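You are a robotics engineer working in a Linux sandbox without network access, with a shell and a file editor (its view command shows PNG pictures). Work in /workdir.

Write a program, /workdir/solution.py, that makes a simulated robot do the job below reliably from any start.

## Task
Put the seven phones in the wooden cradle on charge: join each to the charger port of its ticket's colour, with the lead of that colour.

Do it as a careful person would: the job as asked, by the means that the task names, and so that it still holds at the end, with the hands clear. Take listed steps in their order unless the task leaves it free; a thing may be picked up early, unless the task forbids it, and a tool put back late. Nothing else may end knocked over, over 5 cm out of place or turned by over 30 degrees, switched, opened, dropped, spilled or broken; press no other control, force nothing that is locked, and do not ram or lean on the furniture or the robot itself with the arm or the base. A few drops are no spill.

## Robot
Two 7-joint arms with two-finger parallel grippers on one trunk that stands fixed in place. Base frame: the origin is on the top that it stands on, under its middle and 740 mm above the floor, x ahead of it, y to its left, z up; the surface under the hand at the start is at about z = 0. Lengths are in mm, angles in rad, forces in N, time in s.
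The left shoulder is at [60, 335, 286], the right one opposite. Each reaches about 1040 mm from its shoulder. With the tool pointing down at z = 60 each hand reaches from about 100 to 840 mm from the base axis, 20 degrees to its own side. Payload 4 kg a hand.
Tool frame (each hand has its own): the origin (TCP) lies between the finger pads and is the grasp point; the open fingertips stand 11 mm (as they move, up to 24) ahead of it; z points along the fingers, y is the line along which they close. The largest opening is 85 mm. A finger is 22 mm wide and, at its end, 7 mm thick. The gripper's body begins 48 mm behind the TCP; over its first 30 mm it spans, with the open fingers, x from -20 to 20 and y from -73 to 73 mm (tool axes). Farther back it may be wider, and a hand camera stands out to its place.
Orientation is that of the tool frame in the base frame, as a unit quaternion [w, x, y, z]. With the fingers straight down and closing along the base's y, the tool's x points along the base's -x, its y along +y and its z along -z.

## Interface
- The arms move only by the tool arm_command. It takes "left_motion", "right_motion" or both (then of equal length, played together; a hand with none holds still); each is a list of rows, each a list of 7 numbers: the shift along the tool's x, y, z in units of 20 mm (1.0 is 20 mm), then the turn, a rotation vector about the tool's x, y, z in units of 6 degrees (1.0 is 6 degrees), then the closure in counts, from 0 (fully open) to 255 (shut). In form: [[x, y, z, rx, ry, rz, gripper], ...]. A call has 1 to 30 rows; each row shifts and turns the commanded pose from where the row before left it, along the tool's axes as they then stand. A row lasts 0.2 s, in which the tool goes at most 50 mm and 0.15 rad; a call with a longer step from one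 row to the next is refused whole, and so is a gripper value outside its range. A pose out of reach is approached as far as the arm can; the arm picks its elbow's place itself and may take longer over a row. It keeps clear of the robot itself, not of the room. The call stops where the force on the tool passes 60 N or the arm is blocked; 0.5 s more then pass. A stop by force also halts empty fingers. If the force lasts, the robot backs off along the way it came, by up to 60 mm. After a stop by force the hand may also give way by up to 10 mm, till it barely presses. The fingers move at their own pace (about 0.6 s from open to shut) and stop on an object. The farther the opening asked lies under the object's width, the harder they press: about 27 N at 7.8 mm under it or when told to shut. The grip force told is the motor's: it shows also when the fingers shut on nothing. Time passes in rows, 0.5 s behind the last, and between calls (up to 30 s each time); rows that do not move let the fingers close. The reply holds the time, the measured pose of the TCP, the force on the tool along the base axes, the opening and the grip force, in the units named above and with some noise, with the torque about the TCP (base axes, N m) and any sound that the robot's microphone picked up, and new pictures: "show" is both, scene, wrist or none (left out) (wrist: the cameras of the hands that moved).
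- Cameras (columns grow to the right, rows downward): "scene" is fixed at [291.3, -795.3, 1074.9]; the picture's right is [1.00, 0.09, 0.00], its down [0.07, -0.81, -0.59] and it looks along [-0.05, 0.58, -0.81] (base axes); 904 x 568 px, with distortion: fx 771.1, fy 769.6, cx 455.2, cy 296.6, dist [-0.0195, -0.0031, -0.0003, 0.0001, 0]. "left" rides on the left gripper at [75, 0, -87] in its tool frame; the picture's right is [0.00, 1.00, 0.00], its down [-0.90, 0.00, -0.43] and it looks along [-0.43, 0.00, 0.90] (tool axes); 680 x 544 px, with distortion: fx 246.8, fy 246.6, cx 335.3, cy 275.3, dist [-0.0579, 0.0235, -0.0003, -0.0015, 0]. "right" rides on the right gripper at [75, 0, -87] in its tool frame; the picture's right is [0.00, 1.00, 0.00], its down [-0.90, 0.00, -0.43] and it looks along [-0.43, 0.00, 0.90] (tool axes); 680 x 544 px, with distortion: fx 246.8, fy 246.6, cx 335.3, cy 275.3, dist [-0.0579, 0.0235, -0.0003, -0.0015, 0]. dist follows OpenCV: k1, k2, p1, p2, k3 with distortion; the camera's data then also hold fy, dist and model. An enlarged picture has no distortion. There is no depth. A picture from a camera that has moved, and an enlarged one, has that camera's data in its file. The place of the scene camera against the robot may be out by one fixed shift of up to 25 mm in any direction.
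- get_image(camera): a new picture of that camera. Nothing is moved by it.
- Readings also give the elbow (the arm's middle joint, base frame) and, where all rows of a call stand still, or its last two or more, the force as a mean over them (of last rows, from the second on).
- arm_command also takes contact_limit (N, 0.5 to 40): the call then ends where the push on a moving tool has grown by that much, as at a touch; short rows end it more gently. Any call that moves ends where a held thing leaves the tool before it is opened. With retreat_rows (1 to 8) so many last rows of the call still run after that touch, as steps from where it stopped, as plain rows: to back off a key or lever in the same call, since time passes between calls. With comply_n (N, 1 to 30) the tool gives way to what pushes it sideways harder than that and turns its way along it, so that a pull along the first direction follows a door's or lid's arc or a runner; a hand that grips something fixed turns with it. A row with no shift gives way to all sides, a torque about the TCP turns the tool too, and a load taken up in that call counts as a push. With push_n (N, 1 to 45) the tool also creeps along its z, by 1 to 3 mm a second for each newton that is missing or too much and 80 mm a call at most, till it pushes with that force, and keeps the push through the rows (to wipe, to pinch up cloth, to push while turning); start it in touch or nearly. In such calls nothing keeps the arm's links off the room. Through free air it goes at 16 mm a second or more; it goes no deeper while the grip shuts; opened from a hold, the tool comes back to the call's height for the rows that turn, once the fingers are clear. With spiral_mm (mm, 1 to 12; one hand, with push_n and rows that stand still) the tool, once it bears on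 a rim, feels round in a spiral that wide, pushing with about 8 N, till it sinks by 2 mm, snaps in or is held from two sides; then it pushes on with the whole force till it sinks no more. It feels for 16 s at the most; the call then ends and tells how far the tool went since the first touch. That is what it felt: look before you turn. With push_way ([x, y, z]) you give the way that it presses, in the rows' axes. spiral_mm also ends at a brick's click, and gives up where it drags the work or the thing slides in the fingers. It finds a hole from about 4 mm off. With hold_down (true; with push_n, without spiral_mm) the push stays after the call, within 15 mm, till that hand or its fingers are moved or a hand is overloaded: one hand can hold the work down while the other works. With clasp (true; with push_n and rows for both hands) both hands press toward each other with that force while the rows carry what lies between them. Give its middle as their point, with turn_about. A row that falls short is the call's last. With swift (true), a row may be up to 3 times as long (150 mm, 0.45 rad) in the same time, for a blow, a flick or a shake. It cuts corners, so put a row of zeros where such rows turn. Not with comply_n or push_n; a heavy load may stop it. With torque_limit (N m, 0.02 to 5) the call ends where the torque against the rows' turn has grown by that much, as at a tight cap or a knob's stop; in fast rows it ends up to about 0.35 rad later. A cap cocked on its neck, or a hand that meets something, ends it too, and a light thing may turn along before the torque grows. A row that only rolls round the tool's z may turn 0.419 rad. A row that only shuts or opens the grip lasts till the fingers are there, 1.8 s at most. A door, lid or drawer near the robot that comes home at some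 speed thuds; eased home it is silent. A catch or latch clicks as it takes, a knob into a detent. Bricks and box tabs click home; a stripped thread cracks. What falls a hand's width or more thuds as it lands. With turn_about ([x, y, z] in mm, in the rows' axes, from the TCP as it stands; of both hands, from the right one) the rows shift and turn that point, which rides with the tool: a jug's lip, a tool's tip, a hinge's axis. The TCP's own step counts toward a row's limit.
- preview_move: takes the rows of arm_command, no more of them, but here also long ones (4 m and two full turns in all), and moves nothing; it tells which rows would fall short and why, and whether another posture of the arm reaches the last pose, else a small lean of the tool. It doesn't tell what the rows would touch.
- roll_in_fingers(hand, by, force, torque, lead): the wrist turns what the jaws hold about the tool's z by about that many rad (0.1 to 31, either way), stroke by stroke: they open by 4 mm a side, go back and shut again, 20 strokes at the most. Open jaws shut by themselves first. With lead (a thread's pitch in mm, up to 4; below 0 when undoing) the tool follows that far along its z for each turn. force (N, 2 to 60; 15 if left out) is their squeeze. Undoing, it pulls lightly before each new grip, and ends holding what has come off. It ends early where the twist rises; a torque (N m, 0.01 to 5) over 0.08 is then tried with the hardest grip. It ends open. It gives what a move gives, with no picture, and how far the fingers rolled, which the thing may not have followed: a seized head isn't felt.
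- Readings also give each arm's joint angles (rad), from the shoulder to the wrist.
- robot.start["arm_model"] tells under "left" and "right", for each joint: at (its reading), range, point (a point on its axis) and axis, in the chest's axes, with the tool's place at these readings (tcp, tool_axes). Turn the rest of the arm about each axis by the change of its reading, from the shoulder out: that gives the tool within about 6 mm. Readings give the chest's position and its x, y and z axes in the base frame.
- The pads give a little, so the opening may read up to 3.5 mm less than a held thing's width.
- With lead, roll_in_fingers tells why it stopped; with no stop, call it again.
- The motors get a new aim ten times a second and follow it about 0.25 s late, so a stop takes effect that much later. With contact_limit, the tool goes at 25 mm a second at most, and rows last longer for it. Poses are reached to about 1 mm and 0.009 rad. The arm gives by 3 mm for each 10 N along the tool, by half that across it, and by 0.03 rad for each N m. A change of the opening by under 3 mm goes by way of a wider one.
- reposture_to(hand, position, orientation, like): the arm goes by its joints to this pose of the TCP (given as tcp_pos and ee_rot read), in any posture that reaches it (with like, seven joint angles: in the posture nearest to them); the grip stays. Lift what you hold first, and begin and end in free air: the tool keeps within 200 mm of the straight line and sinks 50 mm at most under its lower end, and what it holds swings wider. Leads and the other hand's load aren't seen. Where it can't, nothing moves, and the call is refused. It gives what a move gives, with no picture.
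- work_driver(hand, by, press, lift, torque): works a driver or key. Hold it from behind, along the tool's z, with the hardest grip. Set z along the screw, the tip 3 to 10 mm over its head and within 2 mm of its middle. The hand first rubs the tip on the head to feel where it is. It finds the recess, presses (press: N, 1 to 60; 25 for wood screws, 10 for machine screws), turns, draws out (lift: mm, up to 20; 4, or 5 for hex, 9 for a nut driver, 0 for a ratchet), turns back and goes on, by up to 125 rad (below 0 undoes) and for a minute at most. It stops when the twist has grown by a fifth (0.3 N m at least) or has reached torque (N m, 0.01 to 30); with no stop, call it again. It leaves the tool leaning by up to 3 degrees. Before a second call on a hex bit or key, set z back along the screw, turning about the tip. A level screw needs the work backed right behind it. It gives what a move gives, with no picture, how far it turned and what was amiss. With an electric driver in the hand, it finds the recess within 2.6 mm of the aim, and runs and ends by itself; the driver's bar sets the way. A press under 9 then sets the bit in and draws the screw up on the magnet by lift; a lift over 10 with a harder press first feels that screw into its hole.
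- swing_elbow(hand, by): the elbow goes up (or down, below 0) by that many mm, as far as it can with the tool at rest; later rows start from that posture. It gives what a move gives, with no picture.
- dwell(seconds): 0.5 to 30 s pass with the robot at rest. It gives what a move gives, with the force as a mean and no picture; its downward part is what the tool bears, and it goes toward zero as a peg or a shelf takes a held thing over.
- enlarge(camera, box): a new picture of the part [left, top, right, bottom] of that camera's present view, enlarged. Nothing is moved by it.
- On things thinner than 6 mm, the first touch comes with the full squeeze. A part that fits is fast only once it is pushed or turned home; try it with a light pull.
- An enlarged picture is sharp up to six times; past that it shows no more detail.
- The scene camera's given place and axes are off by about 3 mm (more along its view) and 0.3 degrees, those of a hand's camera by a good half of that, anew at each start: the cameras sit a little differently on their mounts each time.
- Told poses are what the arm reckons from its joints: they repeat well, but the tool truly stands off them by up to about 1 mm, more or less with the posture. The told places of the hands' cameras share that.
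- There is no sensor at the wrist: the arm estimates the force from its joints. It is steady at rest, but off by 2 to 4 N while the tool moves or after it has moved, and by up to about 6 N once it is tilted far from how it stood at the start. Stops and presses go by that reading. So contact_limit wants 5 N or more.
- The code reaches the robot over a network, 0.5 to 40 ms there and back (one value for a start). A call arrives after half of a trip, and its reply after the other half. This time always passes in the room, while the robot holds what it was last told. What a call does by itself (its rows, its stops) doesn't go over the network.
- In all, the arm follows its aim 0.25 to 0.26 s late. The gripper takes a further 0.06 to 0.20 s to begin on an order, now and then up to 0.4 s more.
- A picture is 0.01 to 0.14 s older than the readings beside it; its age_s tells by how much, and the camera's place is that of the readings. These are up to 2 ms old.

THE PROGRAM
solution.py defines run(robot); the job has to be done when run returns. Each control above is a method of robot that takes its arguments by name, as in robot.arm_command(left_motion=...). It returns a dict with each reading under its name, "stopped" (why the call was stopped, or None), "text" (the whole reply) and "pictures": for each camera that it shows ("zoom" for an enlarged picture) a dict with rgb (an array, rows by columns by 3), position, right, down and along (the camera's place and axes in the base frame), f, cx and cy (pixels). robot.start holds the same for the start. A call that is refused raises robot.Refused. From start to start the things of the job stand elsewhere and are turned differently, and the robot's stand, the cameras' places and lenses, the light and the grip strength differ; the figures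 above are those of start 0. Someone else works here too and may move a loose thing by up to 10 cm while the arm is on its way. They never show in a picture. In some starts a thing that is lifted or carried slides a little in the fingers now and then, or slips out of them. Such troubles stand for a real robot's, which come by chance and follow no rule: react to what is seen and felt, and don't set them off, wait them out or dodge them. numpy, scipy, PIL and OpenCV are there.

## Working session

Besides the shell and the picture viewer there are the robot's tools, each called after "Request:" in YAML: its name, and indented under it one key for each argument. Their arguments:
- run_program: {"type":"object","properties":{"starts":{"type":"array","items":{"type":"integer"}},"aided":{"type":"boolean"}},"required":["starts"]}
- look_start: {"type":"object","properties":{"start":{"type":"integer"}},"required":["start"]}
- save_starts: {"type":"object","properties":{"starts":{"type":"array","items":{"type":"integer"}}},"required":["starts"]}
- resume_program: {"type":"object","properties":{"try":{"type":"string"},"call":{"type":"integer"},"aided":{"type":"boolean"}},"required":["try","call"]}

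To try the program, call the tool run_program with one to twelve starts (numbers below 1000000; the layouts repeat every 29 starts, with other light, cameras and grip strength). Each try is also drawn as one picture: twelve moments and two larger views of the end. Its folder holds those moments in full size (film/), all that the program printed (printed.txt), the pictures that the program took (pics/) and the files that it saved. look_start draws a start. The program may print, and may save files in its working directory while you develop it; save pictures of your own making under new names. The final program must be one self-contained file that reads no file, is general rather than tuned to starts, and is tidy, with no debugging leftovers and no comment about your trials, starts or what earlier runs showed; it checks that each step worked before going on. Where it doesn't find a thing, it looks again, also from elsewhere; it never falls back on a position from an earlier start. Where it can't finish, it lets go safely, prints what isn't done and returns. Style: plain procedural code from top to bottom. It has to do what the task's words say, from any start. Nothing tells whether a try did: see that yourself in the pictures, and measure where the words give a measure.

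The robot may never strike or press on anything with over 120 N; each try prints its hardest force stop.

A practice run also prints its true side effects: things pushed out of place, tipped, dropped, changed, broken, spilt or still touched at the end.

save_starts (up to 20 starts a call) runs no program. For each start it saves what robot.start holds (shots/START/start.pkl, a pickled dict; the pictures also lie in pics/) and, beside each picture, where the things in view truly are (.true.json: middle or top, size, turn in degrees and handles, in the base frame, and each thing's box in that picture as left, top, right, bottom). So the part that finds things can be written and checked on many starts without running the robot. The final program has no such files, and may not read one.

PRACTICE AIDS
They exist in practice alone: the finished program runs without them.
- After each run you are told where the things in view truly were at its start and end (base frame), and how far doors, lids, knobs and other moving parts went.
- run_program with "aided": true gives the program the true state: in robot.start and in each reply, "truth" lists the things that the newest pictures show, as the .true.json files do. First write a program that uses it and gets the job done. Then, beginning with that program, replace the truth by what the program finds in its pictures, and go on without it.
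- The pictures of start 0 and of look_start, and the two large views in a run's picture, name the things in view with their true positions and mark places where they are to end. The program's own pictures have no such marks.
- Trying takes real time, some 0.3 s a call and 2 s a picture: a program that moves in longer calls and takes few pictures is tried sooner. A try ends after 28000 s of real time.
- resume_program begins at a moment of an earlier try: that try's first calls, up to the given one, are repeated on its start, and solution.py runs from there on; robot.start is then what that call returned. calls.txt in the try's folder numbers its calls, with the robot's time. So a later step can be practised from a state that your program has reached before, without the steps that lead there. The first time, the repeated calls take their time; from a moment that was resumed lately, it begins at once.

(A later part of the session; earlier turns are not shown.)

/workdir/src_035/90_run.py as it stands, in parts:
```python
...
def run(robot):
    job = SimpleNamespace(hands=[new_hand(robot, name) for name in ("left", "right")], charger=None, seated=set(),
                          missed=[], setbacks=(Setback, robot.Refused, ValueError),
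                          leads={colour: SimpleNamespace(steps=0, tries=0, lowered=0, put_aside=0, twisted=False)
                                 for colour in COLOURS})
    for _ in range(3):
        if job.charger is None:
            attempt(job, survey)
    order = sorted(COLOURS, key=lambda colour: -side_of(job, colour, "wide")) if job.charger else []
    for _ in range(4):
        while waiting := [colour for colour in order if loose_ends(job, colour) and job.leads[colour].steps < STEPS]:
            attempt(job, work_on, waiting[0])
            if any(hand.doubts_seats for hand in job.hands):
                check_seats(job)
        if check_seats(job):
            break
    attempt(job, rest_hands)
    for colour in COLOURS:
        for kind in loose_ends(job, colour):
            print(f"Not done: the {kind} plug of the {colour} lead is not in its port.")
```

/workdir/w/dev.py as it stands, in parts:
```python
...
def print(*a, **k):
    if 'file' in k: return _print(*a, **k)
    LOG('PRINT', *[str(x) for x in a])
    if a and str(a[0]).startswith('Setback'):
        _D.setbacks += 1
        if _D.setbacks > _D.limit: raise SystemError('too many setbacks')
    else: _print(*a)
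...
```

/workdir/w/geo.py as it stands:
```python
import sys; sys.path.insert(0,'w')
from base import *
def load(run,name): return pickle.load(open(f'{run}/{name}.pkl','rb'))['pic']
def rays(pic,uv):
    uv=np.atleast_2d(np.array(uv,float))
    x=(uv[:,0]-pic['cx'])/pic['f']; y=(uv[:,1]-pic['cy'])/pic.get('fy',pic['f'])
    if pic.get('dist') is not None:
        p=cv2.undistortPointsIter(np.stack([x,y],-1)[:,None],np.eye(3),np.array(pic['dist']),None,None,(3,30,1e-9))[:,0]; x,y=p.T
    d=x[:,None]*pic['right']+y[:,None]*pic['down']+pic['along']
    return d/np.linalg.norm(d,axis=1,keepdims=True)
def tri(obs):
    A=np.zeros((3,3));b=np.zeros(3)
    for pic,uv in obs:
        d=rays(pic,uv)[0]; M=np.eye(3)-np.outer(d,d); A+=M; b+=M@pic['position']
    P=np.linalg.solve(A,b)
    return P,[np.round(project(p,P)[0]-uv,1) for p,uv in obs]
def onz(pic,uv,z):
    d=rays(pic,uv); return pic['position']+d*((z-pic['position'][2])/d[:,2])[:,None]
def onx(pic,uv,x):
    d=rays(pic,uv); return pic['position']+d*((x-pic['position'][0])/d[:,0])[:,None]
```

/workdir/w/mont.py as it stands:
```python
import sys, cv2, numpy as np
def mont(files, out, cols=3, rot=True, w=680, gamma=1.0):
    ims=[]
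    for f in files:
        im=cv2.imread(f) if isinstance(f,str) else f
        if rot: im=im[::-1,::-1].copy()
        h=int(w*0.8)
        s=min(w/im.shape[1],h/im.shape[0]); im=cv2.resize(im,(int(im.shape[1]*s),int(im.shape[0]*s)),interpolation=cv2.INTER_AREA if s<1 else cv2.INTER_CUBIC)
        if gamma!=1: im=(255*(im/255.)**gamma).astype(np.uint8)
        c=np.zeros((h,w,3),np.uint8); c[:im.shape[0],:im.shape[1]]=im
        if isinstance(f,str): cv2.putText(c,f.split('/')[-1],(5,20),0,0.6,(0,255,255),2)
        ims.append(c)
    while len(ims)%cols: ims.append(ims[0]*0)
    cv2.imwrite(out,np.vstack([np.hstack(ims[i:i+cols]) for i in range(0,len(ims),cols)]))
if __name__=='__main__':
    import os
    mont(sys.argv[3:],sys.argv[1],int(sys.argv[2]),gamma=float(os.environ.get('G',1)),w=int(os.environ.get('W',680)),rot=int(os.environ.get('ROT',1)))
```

Request:
run_program:
  starts: [172,173,174,175,176,177,178,179,180,181,182,183]

```text
start 172: the program ran to its end; ended at 1064 s after 609 calls; force stops 0; side effects: none; picture: runs/036_start172/film.png
truly, at the start (base frame, mm): blue charging lead middle [241.0, 103.0, 2.0]; blue wide plug middle [336.0, 126.0, 4.0], turned -88.0 degrees; blue narrow plug middle [336.0, 86.0, 4.0], turned -88.0 degrees; yellow charging lead middle [200.0, 318.0, 2.0]; yellow wide plug middle [295.0, 296.0, 4.0], turned -115.0 degrees; yellow narrow plug middle [276.0, 260.0, 4.0], turned -115.0 degrees; red charging lead middle [244.0, 229.0, 2.0]; red wide plug middle [340.0, 253.0, 4.0], turned -97.0 degrees; red narrow plug middle [334.0, 213.0, 4.0], turned -97.0 degrees; white charging lead middle [258.0, -60.0, 2.0]; white wide plug middle [349.0, -24.0, 4.0], turned -81.0 degrees; white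 narrow plug middle [354.0, -64.0, 4.0], turned -81.0 degrees; green charging lead middle [239.0, -123.0, 2.0]; green wide plug middle [334.0, -101.0, 4.0], turned -89.0 degrees; green narrow plug middle [334.0, -141.0, 4.0], turned -89.0 degrees; purple charging lead middle [238.0, 37.0, 2.0]
truly, at the end (base frame, mm): blue charging lead middle [344.0, 208.0, 50.0]; blue wide plug middle [388.0, 130.0, 26.0], turned -90.0 degrees; blue narrow plug middle [458.0, 258.0, 73.0], turned -90.0 degrees; yellow charging lead middle [351.0, 154.0, 29.0]; yellow wide plug middle [388.0, 180.0, 26.0], turned -90.0 degrees; yellow narrow plug middle [458.0, 182.0, 73.0], turned -90.0 degrees; red charging lead middle [345.0, 68.0, 63.0]; red wide plug middle [389.0, 30.0, 26.0], turned -90.0 degrees; red narrow plug middle [458.0, 106.0, 73.0], turned -90.0 degrees; white charging lead middle [342.0, 42.0, 29.0]; white wide plug middle [388.0, 80.0, 26.0], turned -90.0 degrees; white narrow plug middle [457.0, 30.0, 73.0], turned -91.0 degrees; green charging lead middle [342.0, -73.0, 64.0]; green wide plug middle [389.0, -120.0, 26.0], turned -90.0 degrees; green narrow plug middle [458.0, -46.0, 73.0], turned -90.0 degrees; purple charging lead middle [341.0, -84.0, 31.0]

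start 173: the program ran to its end; ended at 937 s after 553 calls; force stops 0; side effects: none; picture: runs/036_start173/film.png
truly, at the start (base frame, mm): blue charging lead middle [212.0, 131.0, 3.0]; blue wide plug middle [308.0, 128.0, 5.0], turned -104.0 degrees; blue narrow plug middle [300.0, 90.0, 4.0], turned -105.0 degrees; yellow charging lead middle [327.0, 257.0, 2.0]; yellow wide plug middle [419.0, 291.0, 4.0], turned -81.0 degrees; yellow narrow plug middle [423.0, 251.0, 4.0], turned -81.0 degrees; red charging lead middle [273.0, 173.0, 2.0]; red wide plug middle [357.0, 223.0, 4.0], turned -71.0 degrees; red narrow plug middle [369.0, 185.0, 4.0], turned -71.0 degrees; white charging lead middle [247.0, -39.0, 2.0]; white wide plug middle [344.0, -21.0, 4.0], turned -91.0 degrees; white narrow plug middle [341.0, -61.0, 4.0], turned -91.0 degrees; green charging lead middle [221.0, -103.0, 2.0]; green wide plug middle [319.0, -96.0, 4.0], turned -97.0 degrees; green narrow plug middle [312.0, -135.0, 4.0], turned -97.0 degrees; purple charging lead middle [271.0, 25.0, 2.0]
truly, at the end (base frame, mm): blue charging lead middle [345.0, 208.0, 50.0]; blue wide plug middle [388.0, 130.0, 26.0], turned -90.0 degrees; blue narrow plug middle [458.0, 258.0, 73.0], turned -90.0 degrees; yellow charging lead middle [351.0, 153.0, 29.0]; yellow wide plug middle [388.0, 180.0, 26.0], turned -90.0 degrees; yellow narrow plug middle [458.0, 182.0, 73.0], turned -90.0 degrees; red charging lead middle [341.0, 84.0, 58.0]; red wide plug middle [388.0, 30.0, 26.0], turned -90.0 degrees; red narrow plug middle [458.0, 106.0, 73.0], turned -90.0 degrees; white charging lead middle [351.0, 39.0, 28.0]; white wide plug middle [388.0, 80.0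, 26.0], turned -90.0 degrees; white narrow plug middle [457.0, 29.0, 74.0], turned -90.0 degrees; green charging lead middle [342.0, -70.0, 62.0]; green wide plug middle [389.0, -120.0, 26.0], turned -90.0 degrees; green narrow plug middle [458.0, -46.0, 73.0], turned -90.0 degrees; purple charging lead middle [341.0, -83.0, 31.0]

start 174: the program ran to its end; ended at 1000 s after 585 calls; force stops 0; side effects: none; picture: runs/036_start174/film.png
truly, at the start (base frame, mm): blue charging lead middle [214.0, 42.0, 3.0]; blue wide plug middle [305.0, 76.0, 4.0], turned -81.0 degrees; blue narrow plug middle [310.0, 37.0, 4.0], turned -81.0 degrees; yellow charging lead middle [223.0, 264.0, 2.0]; yellow wide plug middle [315.0, 231.0, 4.0], turned -122.0 degrees; yellow narrow plug middle [293.0, 198.0, 4.0], turned -122.0 degrees; red charging lead middle [276.0, 129.0, 2.0]; red wide plug middle [370.0, 156.0, 4.0], turned -86.0 degrees; red narrow plug middle [372.0, 116.0, 4.0], turned -86.0 degrees; white charging lead middle [263.0, -84.0, 2.0]; white wide plug middle [360.0, -77.0, 4.0], turned -98.0 degrees; white narrow plug middle [353.0, -116.0, 4.0], turned -98.0 degrees; green charging lead middle [248.0, -165.0, 2.0]; green wide plug middle [345.0, -153.0, 4.0], turned -95.0 degrees; green narrow plug middle [340.0, -193.0, 4.0], turned -95.0 degrees; purple charging lead middle [285.0, 39.0, 2.0]
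truly, at the end (base frame, mm): blue charging lead middle [345.0, 158.0, 52.0]; blue wide plug middle [388.0, 80.0, 27.0], turned -90.0 degrees; blue narrow plug middle [458.0, 208.0, 73.0], turned -90.0 degrees; yellow charging lead middle [351.0, 103.0, 29.0]; yellow wide plug middle [388.0, 130.0, 26.0], turned -90.0 degrees; yellow narrow plug middle [458.0, 132.0, 73.0], turned -90.0 degrees; red charging lead middle [343.0, 35.0, 57.0]; red wide plug middle [389.0, -20.0, 26.0], turned -90.0 degrees; red narrow plug middle [458.0, 56.0, 73.0], turned -90.0 degrees; white charging lead middle [350.0, -11.0, 28.0]; white wide plug middle [389.0, 30.0, 26.0], turned -90.0 degrees; white narrow plug middle [457.0, -20.0, 74.0], turned -90.0 degrees; green charging lead middle [342.0, -121.0, 63.0]; green wide plug middle [389.0, -170.0, 26.0], turned -90.0 degrees; green narrow plug middle [458.0, -96.0, 73.0], turned -90.0 degrees; purple charging lead middle [341.0, -133.0, 30.0]

start 175: the program ran to its end; ended at 1216 s after 701 calls; force stops 0; side effects: none; picture: runs/036_start175/film.png
truly, at the start (base frame, mm): blue charging lead middle [231.0, 171.0, 2.0]; blue wide plug middle [328.0, 174.0, 4.0], turned -100.0 degrees; blue narrow plug middle [323.0, 151.0, 4.0], turned -89.0 degrees; yellow charging lead middle [241.0, 295.0, 2.0]; yellow wide plug middle [327.0, 340.0, 4.0], turned -74.0 degrees; yellow narrow plug middle [337.0, 301.0, 4.0], turned -74.0 degrees; red charging lead middle [179.0, 224.0, 2.0]; red wide plug middle [271.0, 257.0, 4.0], turned -81.0 degrees; red narrow plug middle [276.0, 217.0, 4.0], turned -83.0 degrees; white charging lead middle [266.0, -14.0, 2.0]; white wide plug middle [357.0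, 23.0, 4.0], turned -80.0 degrees; white narrow plug middle [363.0, -17.0, 4.0], turned -80.0 degrees; green charging lead middle [213.0, -78.0, 2.0]; green wide plug middle [308.0, -57.0, 4.0], turned -90.0 degrees; green narrow plug middle [307.0, -97.0, 4.0], turned -90.0 degrees; purple charging lead middle [281.0, 110.0, 2.0]
truly, at the end (base frame, mm): blue charging lead middle [343.0, 257.0, 52.0]; blue wide plug middle [388.0, 180.0, 26.0], turned -90.0 degrees; blue narrow plug middle [458.0, 308.0, 73.0], turned -90.0 degrees; yellow charging lead middle [352.0, 203.0, 29.0]; yellow wide plug middle [388.0, 230.0, 26.0], turned -90.0 degrees; yellow narrow plug middle [458.0, 232.0, 73.0], turned -90.0 degrees; red charging lead middle [343.0, 135.0, 58.0]; red wide plug middle [388.0, 80.0, 25.0], turned -90.0 degrees; red narrow plug middle [458.0, 156.0, 73.0], turned -90.0 degrees; white charging lead middle [350.0, 90.0, 29.0]; white wide plug middle [388.0, 130.0, 26.0], turned -90.0 degrees; white narrow plug middle [457.0, 79.0, 74.0], turned -90.0 degrees; green charging lead middle [342.0, -18.0, 60.0]; green wide plug middle [389.0, -70.0, 26.0], turned -90.0 degrees; green narrow plug middle [458.0, 4.0, 73.0], turned -90.0 degrees; purple charging lead middle [342.0, -33.0, 30.0]

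start 176: the program ran to its end; ended at 1173 s after 669 calls; force stops 0; side effects: none; picture: runs/036_start176/film.png
truly, at the start (base frame, mm): blue charging lead middle [241.0, 137.0, 2.0]; blue wide plug middle [332.0, 173.0, 4.0], turned -81.0 degrees; blue narrow plug middle [338.0, 133.0, 4.0], turned -81.0 degrees; yellow charging lead middle [302.0, 355.0, 2.0]; yellow wide plug middle [397.0, 333.0, 4.0], turned -115.0 degrees; yellow narrow plug middle [379.0, 297.0, 4.0], turned -115.0 degrees; red charging lead middle [280.0, 210.0, 2.0]; red wide plug middle [368.0, 253.0, 4.0], turned -76.0 degrees; red narrow plug middle [376.0, 214.0, 4.0], turned -76.0 degrees; white charging lead middle [232.0, 5.0, 2.0]; white wide plug middle [328.0, 25.0, 4.0], turned -90.0 degrees; white narrow plug middle [327.0, -15.0, 4.0], turned -90.0 degrees; green charging lead middle [270.0, -82.0, 2.0]; green wide plug middle [363.0, -52.0, 4.0], turned -84.0 degrees; green narrow plug middle [366.0, -92.0, 4.0], turned -84.0 degrees; purple charging lead middle [252.0, 71.0, 2.0]
truly, at the end (base frame, mm): blue charging lead middle [344.0, 258.0, 51.0]; blue wide plug middle [388.0, 180.0, 26.0], turned -90.0 degrees; blue narrow plug middle [458.0, 308.0, 73.0], turned -90.0 degrees; yellow charging lead middle [350.0, 202.0, 28.0]; yellow wide plug middle [388.0, 230.0, 26.0], turned -90.0 degrees; yellow narrow plug middle [457.0, 232.0, 72.0], turned -88.0 degrees; red charging lead middle [343.0, 135.0, 57.0]; red wide plug middle [388.0, 80.0, 26.0], turned -90.0 degrees; red narrow plug middle [458.0, 156.0, 73.0], turned -90.0 degrees; white charging lead middle [350.0, 89.0, 28.0]; white wide plug middle [388.0, 130.0,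 26.0], turned -90.0 degrees; white narrow plug middle [457.0, 80.0, 74.0], turned -90.0 degrees; green charging lead middle [342.0, -20.0, 62.0]; green wide plug middle [389.0, -70.0, 26.0], turned -90.0 degrees; green narrow plug middle [458.0, 4.0, 73.0], turned -90.0 degrees; purple charging lead middle [341.0, -33.0, 30.0]

start 177: the program ran to its end; ended at 925 s after 551 calls; force stops 0; side effects: none; picture: runs/036_start177/film.png
truly, at the start (base frame, mm): blue charging lead middle [217.0, 124.0, 2.0]; blue wide plug middle [315.0, 125.0, 4.0], turned -101.0 degrees; blue narrow plug middle [306.0, 86.0, 4.0], turned -101.0 degrees; yellow charging lead middle [255.0, 251.0, 2.0]; yellow wide plug middle [347.0, 281.0, 4.0], turned -84.0 degrees; yellow narrow plug middle [351.0, 241.0, 4.0], turned -84.0 degrees; red charging lead middle [234.0, 190.0, 2.0]; red wide plug middle [331.0, 201.0, 4.0], turned -95.0 degrees; red narrow plug middle [326.0, 161.0, 4.0], turned -95.0 degrees; white charging lead middle [255.0, -62.0, 2.0]; white wide plug middle [346.0, -27.0, 4.0], turned -81.0 degrees; white narrow plug middle [351.0, -67.0, 4.0], turned -81.0 degrees; green charging lead middle [250.0, -120.0, 2.0]; green wide plug middle [347.0, -102.0, 4.0], turned -90.0 degrees; green narrow plug middle [343.0, -141.0, 4.0], turned -92.0 degrees; purple charging lead middle [250.0, 30.0, 2.0]
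truly, at the end (base frame, mm): blue charging lead middle [345.0, 208.0, 51.0]; blue wide plug middle [388.0, 130.0, 26.0], turned -90.0 degrees; blue narrow plug middle [458.0, 258.0, 73.0], turned -90.0 degrees; yellow charging lead middle [351.0, 154.0, 30.0]; yellow wide plug middle [388.0, 180.0, 27.0], turned -90.0 degrees; yellow narrow plug middle [458.0, 182.0, 73.0], turned -90.0 degrees; red charging lead middle [343.0, 84.0, 58.0]; red wide plug middle [389.0, 30.0, 26.0], turned -90.0 degrees; red narrow plug middle [458.0, 106.0, 73.0], turned -90.0 degrees; white charging lead middle [345.0, 43.0, 29.0]; white wide plug middle [388.0, 80.0, 26.0], turned -90.0 degrees; white narrow plug middle [457.0, 30.0, 73.0], turned -90.0 degrees; green charging lead middle [342.0, -74.0, 64.0]; green wide plug middle [389.0, -120.0, 26.0], turned -90.0 degrees; green narrow plug middle [458.0, -46.0, 73.0], turned -90.0 degrees; purple charging lead middle [341.0, -84.0, 32.0]

start 178: the program ran to its end; ended at 935 s after 558 calls; force stops 0; side effects: none; picture: runs/036_start178/film.png
truly, at the start (base frame, mm): blue charging lead middle [226.0, 36.0, 2.0]; blue wide plug middle [316.0, 73.0, 4.0], turned -79.0 degrees; blue narrow plug middle [323.0, 33.0, 4.0], turned -79.0 degrees; yellow charging lead middle [251.0, 237.0, 3.0]; yellow wide plug middle [342.0, 273.0, 4.0], turned -80.0 degrees; yellow narrow plug middle [346.0, 233.0, 4.0], turned -79.0 degrees; red charging lead middle [206.0, 192.0, 3.0]; red wide plug middle [299.0, 168.0, 5.0], turned -117.0 degrees; red narrow plug middle [282.0, 131.0, 4.0], turned -116.0 degrees; white charging lead middle [219.0, -79.0, 2.0]; white wide plug middle [317.0, -74.0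, 4.0], turned -98.0 degrees; white narrow plug middle [310.0, -113.0, 4.0], turned -98.0 degrees; green charging lead middle [151.0, -197.0, 2.0]; green wide plug middle [239.0, -155.0, 4.0], turned -77.0 degrees; green narrow plug middle [247.0, -195.0, 4.0], turned -77.0 degrees; purple charging lead middle [200.0, -20.0, 2.0]
truly, at the end (base frame, mm): blue charging lead middle [295.0, 158.0, 51.0]; blue wide plug middle [339.0, 80.0, 26.0], turned -90.0 degrees; blue narrow plug middle [408.0, 208.0, 73.0], turned -90.0 degrees; yellow charging lead middle [301.0, 103.0, 29.0]; yellow wide plug middle [339.0, 130.0, 26.0], turned -90.0 degrees; yellow narrow plug middle [408.0, 132.0, 73.0], turned -90.0 degrees; red charging lead middle [292.0, 34.0, 57.0]; red wide plug middle [338.0, -20.0, 26.0], turned -90.0 degrees; red narrow plug middle [408.0, 56.0, 73.0], turned -90.0 degrees; white charging lead middle [300.0, -11.0, 28.0]; white wide plug middle [339.0, 30.0, 26.0], turned -90.0 degrees; white narrow plug middle [407.0, -20.0, 74.0], turned -90.0 degrees; green charging lead middle [292.0, -122.0, 63.0]; green wide plug middle [339.0, -170.0, 26.0], turned -90.0 degrees; green narrow plug middle [408.0, -96.0, 73.0], turned -90.0 degrees; purple charging lead middle [291.0, -134.0, 30.0]

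start 179: the program ran to its end; ended at 930 s after 554 calls; force stops 0; side effects: none; picture: runs/036_start179/film.png
truly, at the start (base frame, mm): blue charging lead middle [221.0, 10.0, 2.0]; blue wide plug middle [317.0, 27.0, 4.0], turned -91.0 degrees; blue narrow plug middle [315.0, -13.0, 4.0], turned -91.0 degrees; yellow charging lead middle [168.0, 109.0, 3.0]; yellow wide plug middle [241.0, 175.0, 4.0], turned -58.0 degrees; yellow narrow plug middle [259.0, 141.0, 4.0], turned -59.0 degrees; red charging lead middle [163.0, 54.0, 2.0]; red wide plug middle [251.0, 94.0, 4.0], turned -75.0 degrees; red narrow plug middle [260.0, 57.0, 4.0], turned -77.0 degrees; white charging lead middle [197.0, -148.0, 2.0]; white wide plug middle [292.0, -124.0, 4.0], turned -88.0 degrees; white narrow plug middle [292.0, -164.0, 4.0], turned -88.0 degrees; green charging lead middle [172.0, -235.0, 2.0]; green wide plug middle [265.0, -205.0, 4.0], turned -84.0 degrees; green narrow plug middle [268.0, -245.0, 4.0], turned -84.0 degrees; purple charging lead middle [193.0, -76.0, 2.0]
truly, at the end (base frame, mm): blue charging lead middle [295.0, 108.0, 50.0]; blue wide plug middle [339.0, 30.0, 26.0], turned -90.0 degrees; blue narrow plug middle [408.0, 158.0, 73.0], turned -90.0 degrees; yellow charging lead middle [301.0, 53.0, 29.0]; yellow wide plug middle [339.0, 80.0, 26.0], turned -90.0 degrees; yellow narrow plug middle [408.0, 82.0, 73.0], turned -90.0 degrees; red charging lead middle [293.0, -15.0, 58.0]; red wide plug middle [339.0, -70.0, 26.0], turned -90.0 degrees; red narrow plug middle [408.0, 6.0, 73.0], turned -90.0 degrees; white charging lead middle [300.0, -61.0, 28.0]; white wide plug middle [339.0, -20.0, 26.0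], turned -90.0 degrees; white narrow plug middle [407.0, -70.0, 74.0], turned -90.0 degrees; green charging lead middle [291.0, -180.0, 65.0]; green wide plug middle [338.0, -221.0, 25.0], turned -89.0 degrees; green narrow plug middle [408.0, -146.0, 73.0], turned -90.0 degrees; purple charging lead middle [290.0, -182.0, 33.0]

start 180: the program ran to its end; ended at 999 s after 586 calls; force stops 0; side effects: none; picture: runs/036_start180/film.png
truly, at the start (base frame, mm): blue charging lead middle [195.0, 84.0, 4.0]; blue wide plug middle [282.0, 129.0, 4.0], turned -75.0 degrees; blue narrow plug middle [290.0, 91.0, 4.0], turned -73.0 degrees; yellow charging lead middle [206.0, 233.0, 3.0]; yellow wide plug middle [292.0, 288.0, 4.0], turned -66.0 degrees; yellow narrow plug middle [295.0, 250.0, 4.0], turned -65.0 degrees; red charging lead middle [247.0, 185.0, 3.0]; red wide plug middle [341.0, 204.0, 4.0], turned -91.0 degrees; red narrow plug middle [343.0, 164.0, 4.0], turned -91.0 degrees; white charging lead middle [239.0, -41.0, 2.0]; white wide plug middle [336.0, -26.0, 4.0], turned -93.0 degrees; white narrow plug middle [333.0, -65.0, 4.0], turned -93.0 degrees; green charging lead middle [240.0, -120.0, 2.0]; green wide plug middle [336.0, -103.0, 4.0], turned -92.0 degrees; green narrow plug middle [334.0, -143.0, 4.0], turned -92.0 degrees; purple charging lead middle [256.0, 55.0, 2.0]
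truly, at the end (base frame, mm): blue charging lead middle [345.0, 208.0, 50.0]; blue wide plug middle [388.0, 130.0, 26.0], turned -90.0 degrees; blue narrow plug middle [458.0, 258.0, 73.0], turned -90.0 degrees; yellow charging lead middle [352.0, 153.0, 29.0]; yellow wide plug middle [388.0, 180.0, 26.0], turned -90.0 degrees; yellow narrow plug middle [458.0, 182.0, 73.0], turned -90.0 degrees; red charging lead middle [344.0, 87.0, 55.0]; red wide plug middle [388.0, 30.0, 27.0], turned -90.0 degrees; red narrow plug middle [458.0, 106.0, 73.0], turned -90.0 degrees; white charging lead middle [345.0, 42.0, 28.0]; white wide plug middle [389.0, 80.0, 26.0], turned -90.0 degrees; white narrow plug middle [458.0, 30.0, 73.0], turned -90.0 degrees; green charging lead middle [342.0, -71.0, 62.0]; green wide plug middle [388.0, -120.0, 26.0], turned -91.0 degrees; green narrow plug middle [458.0, -46.0, 73.0], turned -90.0 degrees; purple charging lead middle [342.0, -83.0, 30.0]

start 181: the program ran to its end; ended at 1282 s after 788 calls; force stops 2, the hardest at 60 N; side effects: none; picture: runs/036_start181/film.png
truly, at the start (base frame, mm): blue charging lead middle [234.0, 1.0, 2.0]; blue wide plug middle [330.0, 23.0, 4.0], turned -89.0 degrees; blue narrow plug middle [329.0, -17.0, 4.0], turned -89.0 degrees; yellow charging lead middle [266.0, 114.0, 3.0]; yellow wide plug middle [331.0, 187.0, 4.0], turned -54.0 degrees; yellow narrow plug middle [353.0, 154.0, 4.0], turned -53.0 degrees; red charging lead middle [249.0, 89.0, 4.0]; red wide plug middle [344.0, 76.0, 5.0], turned -108.0 degrees; red narrow plug middle [338.0, 60.0, 4.0], turned -98.0 degrees; white charging lead middle [198.0, -150.0, 2.0]; white wide plug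 middle [295.0, -138.0, 4.0], turned -95.0 degrees; white narrow plug middle [290.0, -178.0, 4.0], turned -95.0 degrees; green charging lead middle [279.0, -211.0, 2.0]; green wide plug middle [364.0, -161.0, 4.0], turned -79.0 degrees; green narrow plug middle [371.0, -200.0, 4.0], turned -79.0 degrees; purple charging lead middle [265.0, -88.0, 2.0]
truly, at the end (base frame, mm): blue charging lead middle [345.0, 108.0, 51.0]; blue wide plug middle [388.0, 30.0, 26.0], turned -90.0 degrees; blue narrow plug middle [458.0, 158.0, 73.0], turned -90.0 degrees; yellow charging lead middle [351.0, 53.0, 29.0]; yellow wide plug middle [388.0, 80.0, 26.0], turned -90.0 degrees; yellow narrow plug middle [458.0, 82.0, 73.0], turned -90.0 degrees; red charging lead middle [342.0, -15.0, 60.0]; red wide plug middle [388.0, -70.0, 27.0], turned -90.0 degrees; red narrow plug middle [458.0, 6.0, 73.0], turned -90.0 degrees; white charging lead middle [345.0, -58.0, 28.0]; white wide plug middle [389.0, -20.0, 26.0], turned -90.0 degrees; white narrow plug middle [458.0, -70.0, 73.0], turned -90.0 degrees; green charging lead middle [344.0, -180.0, 64.0]; green wide plug middle [389.0, -220.0, 26.0], turned -90.0 degrees; green narrow plug middle [458.0, -146.0, 73.0], turned -90.0 degrees; purple charging lead middle [341.0, -188.0, 34.0]
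Setback: the grip on the red lead missed
Setback: the grip on the red lead missed
Setback: stopped in row 1 (left hand): the force on the tool passed its limit at 60 N (the readings are from after the stop); the commanded pose is now the measured one
Setback: stopped in row 2 (left hand): the force on the tool passed its limit at 60 N (the readings are from after the stop); the commanded pose is now the measured one
Setback: stopped in row 5 (left hand): the held thing left the tool; the commanded pose is now the measured one

start 182: the program ran to its end; ended at 1191 s after 688 calls; force stops 0; side effects: none; picture: runs/036_start182/film.png
truly, at the start (base frame, mm): blue charging lead middle [223.0, 62.0, 2.0]; blue wide plug middle [320.0, 73.0, 4.0], turned -95.0 degrees; blue narrow plug middle [315.0, 33.0, 4.0], turned -95.0 degrees; yellow charging lead middle [279.0, 238.0, 2.0]; yellow wide plug middle [368.0, 279.0, 4.0], turned -77.0 degrees; yellow narrow plug middle [375.0, 240.0, 4.0], turned -77.0 degrees; red charging lead middle [174.0, 143.0, 2.0]; red wide plug middle [271.0, 151.0, 4.0], turned -97.0 degrees; red narrow plug middle [265.0, 112.0, 4.0], turned -97.0 degrees; white charging lead middle [237.0, -93.0, 2.0]; white wide plug middle [333.0, -75.0, 4.0], turned -91.0 degrees; white narrow plug middle [330.0, -115.0, 4.0], turned -91.0 degrees; green charging lead middle [181.0, -188.0, 2.0]; green wide plug middle [275.0, -162.0, 4.0], turned -87.0 degrees; green narrow plug middle [276.0, -202.0, 4.0], turned -87.0 degrees; purple charging lead middle [251.0, -31.0, 2.0]
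truly, at the end (base frame, mm): blue charging lead middle [345.0, 158.0, 50.0]; blue wide plug middle [388.0, 80.0, 26.0], turned -90.0 degrees; blue narrow plug middle [458.0, 208.0, 73.0], turned -90.0 degrees; yellow charging lead middle [351.0, 103.0, 29.0]; yellow wide plug middle [388.0, 130.0, 26.0], turned -90.0 degrees; yellow narrow plug middle [458.0, 132.0, 73.0], turned -90.0 degrees; red charging lead middle [343.0, 35.0, 57.0]; red wide plug middle [389.0, -20.0, 26.0], turned -90.0 degrees; red narrow plug middle [457.0, 56.0, 73.0], turned -90.0 degrees; white charging lead middle [350.0, -12.0, 28.0]; white wide plug middle [389.0, 30.0, 26.0], turned -90.0 degrees; white narrow plug middle [457.0, -20.0, 73.0], turned -90.0 degrees; green wide plug middle [389.0, -170.0, 26.0], turned -90.0 degrees; purple charging lead middle [342.0, -133.0, 30.0]; purple wide plug middle [388.0, -70.0, 26.0], turned -90.0 degrees; purple narrow plug middle [458.0, -172.0, 73.0], turned -90.0 degrees
Setback: stopped in row 3 (left hand): the held thing left the tool; the commanded pose is now the measured one
Setback: stopped in row 2 (right hand): the held thing left the tool; the commanded pose is now the measured one
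Setback: stopped in row 1 (right hand): the held thing left the tool; the commanded pose is now the measured one

start 183: the program ran to its end; ended at 1003 s after 585 calls; force stops 0; side effects: none; picture: runs/036_start183/film.png
truly, at the start (base frame, mm): blue charging lead middle [219.0, 56.0, 2.0]; blue wide plug middle [315.0, 73.0, 4.0], turned -92.0 degrees; blue narrow plug middle [312.0, 33.0, 4.0], turned -92.0 degrees; yellow charging lead middle [153.0, 177.0, 2.0]; yellow wide plug middle [239.0, 226.0, 4.0], turned -70.0 degrees; yellow narrow plug middle [246.0, 190.0, 4.0], turned -68.0 degrees; red charging lead middle [215.0, 124.0, 2.0]; red wide plug middle [309.0, 144.0, 4.0], turned -87.0 degrees; red narrow plug middle [311.0, 107.0, 4.0], turned -92.0 degrees; white charging lead middle [161.0, -50.0, 2.0]; white wide plug middle [255.0, -79.0, 4.0], turned -119.0 degrees; white narrow plug middle [234.0, -113.0, 4.0], turned -119.0 degrees; green charging lead middle [219.0, -202.0, 2.0]; green wide plug middle [301.0, -149.0, 4.0], turned -69.0 degrees; green narrow plug middle [314.0, -187.0, 4.0], turned -69.0 degrees; purple charging lead middle [237.0, -96.0, 4.0]
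truly, at the end (base frame, mm): blue charging lead middle [295.0, 158.0, 51.0]; blue wide plug middle [339.0, 80.0, 26.0], turned -90.0 degrees; blue narrow plug middle [408.0, 208.0, 73.0], turned -90.0 degrees; yellow charging lead middle [300.0, 104.0, 29.0]; yellow wide plug middle [338.0, 130.0, 26.0], turned -91.0 degrees; yellow narrow plug middle [407.0, 132.0, 73.0], turned -90.0 degrees; red charging lead middle [293.0, 35.0, 58.0]; red wide plug middle [339.0, -20.0, 26.0], turned -90.0 degrees; red narrow plug middle [408.0, 56.0, 73.0], turned -90.0 degrees; white charging lead middle [295.0, -7.0, 27.0]; white wide plug middle [339.0, 30.0, 26.0], turned -90.0 degrees; white narrow plug middle [407.0, -20.0, 73.0], turned -91.0 degrees; green charging lead middle [291.0, -136.0, 66.0]; green wide plug middle [339.0, -170.0, 26.0], turned -90.0 degrees; green narrow plug middle [408.0, -96.0, 73.0], turned -90.0 degrees; purple charging lead middle [289.0, -131.0, 34.0]
```

```bash
cd /workdir; ls runs/036_start181 | head; cat w/end.py; cat w/v.py; cat w/lib.py; head -5 runs/036_start181/calls.txt | cut -c1-300; grep -n -i -E "stop|force" runs/036_start181/calls.txt | head -20 | cut -c1-250
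```

```text
calls.txt
film
film.png
pics
printed.txt
solution.py
from lib import *
# usage: end.py RUN [starts]  : the last seat picture of each plug, one row of 14 per start (two lines)
runs=sorted(os.path.basename(r) for r in glob.glob(f'/workdir/runs/{sys.argv[1]}_start*') if len(sys.argv)<3 or r.split('start')[1] in sys.argv[2:])
rows=[]
for run in runs:
    last={}
    for name,n0,n1,a,r in records(run,'seat_gap'): last[a[2],a[3]]=(n1,r)
    if len(last)<14: print(run,'only',len(last)); continue
    print(run,'gaps',' '.join('%.1f'%last[c,k][1][0] for k in BODY for c in COLOURS),'min share %.2f'%min(v[1][-1] for v in last.values()),'max skew %.1f'%max(np.degrees(v[1][1]) for v in last.values()))
    row=[]
    for k in BODY:
        for c in COLOURS:
            im=cv2.imread(picfile(run,last[c,k][0]))[::-1,::-1]; h,w=im.shape[:2]
            im=cv2.resize(im[:,w//4:3*w//4],(126,200),interpolation=cv2.INTER_AREA); im=(255*(im/255.)**0.7).astype(np.uint8)
            row.append(im)
    row=np.hstack(row); cv2.putText(row,run[9:],(2,16),0,0.6,(0,255,255),2); rows.append(row)
cv2.imwrite('/workdir/w/m.png',np.vstack(rows))
from lib import *
# usage: v.py cols run:call ...  shows the latest picture at or before that call, with seen plugs and the planned grip
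def show(run,n):
    R=records(run); pics=[r for r in R if r[0]=='pic' and r[1]<=n]
    calls=[int(l.split()[0]) for l in open(f'/workdir/runs/{run}/calls.txt') if 'enlarge' in l or 'get_image' in l]
    k=max(c for c in calls if c<=n); im=cv2.imread(picfile(run,k))
    if not pics or pics[-1][1]!=k: return tag(im[::-1,::-1].copy(),f'{run[4:]} {k}')
    p=pics[-1][4]
    for name,n0,n1,a,r in R:
        if n1==k and name=='plugs_in_views':
            for q in r: draw_plug(im,p,q)
        if n1==k and name=='plan_grip' and r is not None:
            for s in (-1,1):
                c=[r.position+r.axes@(u,s*(r.opening/2+v),FINGERTIP) for u,v in ((-11,0),(11,0),(11,7),(-11,7))]
                cv2.polylines(im,[project(p,np.array(c)).round().astype(np.int32)],True,(0,0,0),2,cv2.LINE_AA)
    return tag(im,f'{run[4:]} {k}')
if __name__=='__main__':
    cols=int(sys.argv[1]); L=[]
    for a in sys.argv[2:]:
        run,ns=a.split(':'); run=os.path.basename(glob.glob('/workdir/runs/'+run.replace('s','_start'))[0])
        L+=[show(run,int(n)) for n in ns.split(',')]
    mont(L,'/workdir/w/m.png',cols,w=min(1800//cols,680),gamma=0.85)
import glob,sys,pickle,json,os
sys.path.insert(0,'/workdir/w')
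for _f in sorted(glob.glob('/workdir/src/*.py')): exec(compile(open(_f).read(),_f,'exec'))
from mont import mont
import geo
np.set_printoptions(precision=2,suppress=True,linewidth=170)
def loadall(run,name): return pickle.load(open(f'{run}/{name}.pkl','rb'))
PAL=np.array([[0,0,0],[0,0,255],[0,140,255],[0,255,255],[0,220,0],[255,60,0],[220,0,160],[255,255,255],[60,70,50]],np.uint8)
def labimg(p): return PAL[p['labels']]
_cal={}
def calpic(run,name,h):
    if (run,h) not in _cal:
        d=loadall(run,'fin_'+h); pic=d['pic']; st=d['state']; add_colours(pic,np.ones(3))
        err,share=fit_fingers(pic,np.array(st[h+'_tcp_pos']),geo.quat_R(st[h+'_ee_rot']),st[h+'_grip_width'])
        b=bench_colour(pic['rgb']); _cal[run,h]=err,BENCH_RGB/BENCH_RGB[1]*b[1]/b
    err,bal=_cal[run,h]
    d=loadall(run,name); p=d['pic']; p['position']=p['position']-geo.quat_R(d['state'][h+'_ee_rot'])@err; add_colours(p,bal)
    return p
def truth_plugs(start):
    out={}
    for f in glob.glob(f'/workdir/shots/{start%29}/pics/*.true.json'):
        for t in json.load(open(f))['things']:
            if t['name'].endswith('plug'):
                c,k,_=t['name'].split(); out[c,k]=t
    return out
def draw_plug(im,pic,p,col=(255,0,255)):
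    pts,n=body_outline(BODY[p.kind])(pic,p.centre,p.axes)
    for u,v in project(pic,p.centre+pts@p.axes.T): cv2.circle(im,(int(round(u*4)),int(round(v*4))),3,col,-1,cv2.LINE_AA,2)
def bgr(p): return p['rgb'][...,::-1].copy()
def records(run,name=None):
    out=[]
    with open(f'/workdir/runs/{run}/rec.pkl','rb') as f:
        while True:
            try: r=pickle.load(f)
            except Exception: break
            if name is None or r[0]==name: out.append(r)
    return out
_pm={}
def picfile(run,n):
    if run not in _pm:
        calls=[int(l.split()[0]) for l in open(f'/workdir/runs/{run}/calls.txt') if 'enlarge' in l or 'get_image' in l]
        fs=sorted([f for f in glob.glob(f'/workdir/runs/{run}/pics/*.png') if not os.path.basename(f).startswith('000_')],key=lambda f:int(os.path.basename(f).split('_')[0]))
        if len(calls)!=len(fs): print('picmap mismatch',len(calls),len(fs))
        _pm[run]=dict(zip(calls[len(calls)-len(fs):],fs))
    return _pm[run][n]
def full(run,p):
    p=dict(p); p['rgb']=cv2.imread(picfile(run,p['n']))[...,::-1].copy()
    add_colours(p,newbal(p['balance'])); return p
BENCH_RGB=np.array([76.0, 111.0, 93.5])
def newbal(b): return b if abs(b[0]*b[2]-1)<1e-5 else (b[0]/b[2]*93.5/76/1.26)**np.array([0.5,0,-0.5])
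def dots(im,px,col=(255,0,255),r=1):
    for u,v in np.reshape(px,(-1,2)): cv2.circle(im,(int(round(u*4)),int(round(v*4))),4*r,col,-1,cv2.LINE_AA,2)
    return im
def tag(im,t):
    im=im[::-1,::-1].copy(); cv2.putText(im,str(t),(5,30),0,0.9,(0,255,255),2); return im[::-1,::-1].copy()
if os.path.exists('/workdir/w/m.png'): os.remove('/workdir/w/m.png')
def rawpic(run,n,bal=None):
    f=picfile(run,n); j=json.load(open(f[:-4]+'.json')); p={k:(np.array(v) if isinstance(v,list) else v) for k,v in j.items()}
    p['rgb']=cv2.imread(f)[...,::-1].copy(); b=bench_colour(p['rgb'])
    add_colours(p,BENCH_RGB/BENCH_RGB[1]*b[1]/b if bal is None else bal); return p
1 2.0 s reposture_to
2 5.6 s reposture_to
3 7.9 s arm_command
4 7.9 s enlarge
5 10.6 s arm_command
```

```bash
cd /workdir && cat > w/endf.py <<'E'
from lib import *
# usage: endf.py RUN [starts] : the last seat picture of each of the 14 ports, one row per start (final builds)
runs=sorted(os.path.basename(r) for r in glob.glob(f'/workdir/runs/{sys.argv[1]}_start*') if len(sys.argv)<3 or r.split('start')[1] in sys.argv[2:])
rows=[]
for run in runs:
    fs=sorted(glob.glob(f'/workdir/runs/{run}/pics/*_zoom.png'),key=lambda f:-int(os.path.basename(f).split('_')[0]))
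    got=[];used=0
    for f in fs:
        used+=1
        j=json.load(open(f[:-4]+'.json')); im=cv2.imread(f); h,w=im.shape[:2]
        ray=np.array(j['along'])+(w/2-j['cx'])/j['f']*np.array(j['right'])+(h/2-j['cy'])/j['f']*np.array(j['down'])
        depth=70*j['f']/w; p=np.array(j['position'])+depth*ray
        if all(np.linalg.norm(p-q)>28 for q,_ in got): got.append((p,im))
        if len(got)==14: break
    got.sort(key=lambda g:(g[0][2]>50,-g[0][1]))
    print(run,'pictures used',used,'|',open(f'/workdir/runs/{run}/printed.txt').read().count('Not done'),'not done')
    row=[]
    for p,im in got:
        im=im[::-1,::-1]; h,w=im.shape[:2]
        im=cv2.resize(im[:,w//4:3*w//4],(126,200),interpolation=cv2.INTER_AREA); row.append((255*(im/255.)**0.7).astype(np.uint8))
    row=np.hstack(row); cv2.putText(row,run[9:],(2,16),0,0.6,(0,255,255),2); rows.append(row)
cv2.imwrite('/workdir/w/m.png',np.vstack(rows))
E
python3 w/endf.py 036 172 173 174 175 176 177 && cp w/m.png w/m1.png && python3 w/endf.py 036 178 179 180 181 182 183 && cp w/m.png w/m2.png
```

```text
036_start172 pictures used 14 | 0 not done
036_start173 pictures used 14 | 0 not done
036_start174 pictures used 14 | 0 not done
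036_start175 pictures used 14 | 0 not done
036_start176 pictures used 14 | 0 not done
036_start177 pictures used 14 | 0 not done
036_start178 pictures used 14 | 0 not done
036_start179 pictures used 14 | 0 not done
036_start180 pictures used 14 | 0 not done
036_start181 pictures used 14 | 0 not done
036_start182 pictures used 14 | 0 not done
036_start183 pictures used 14 | 0 not done
```

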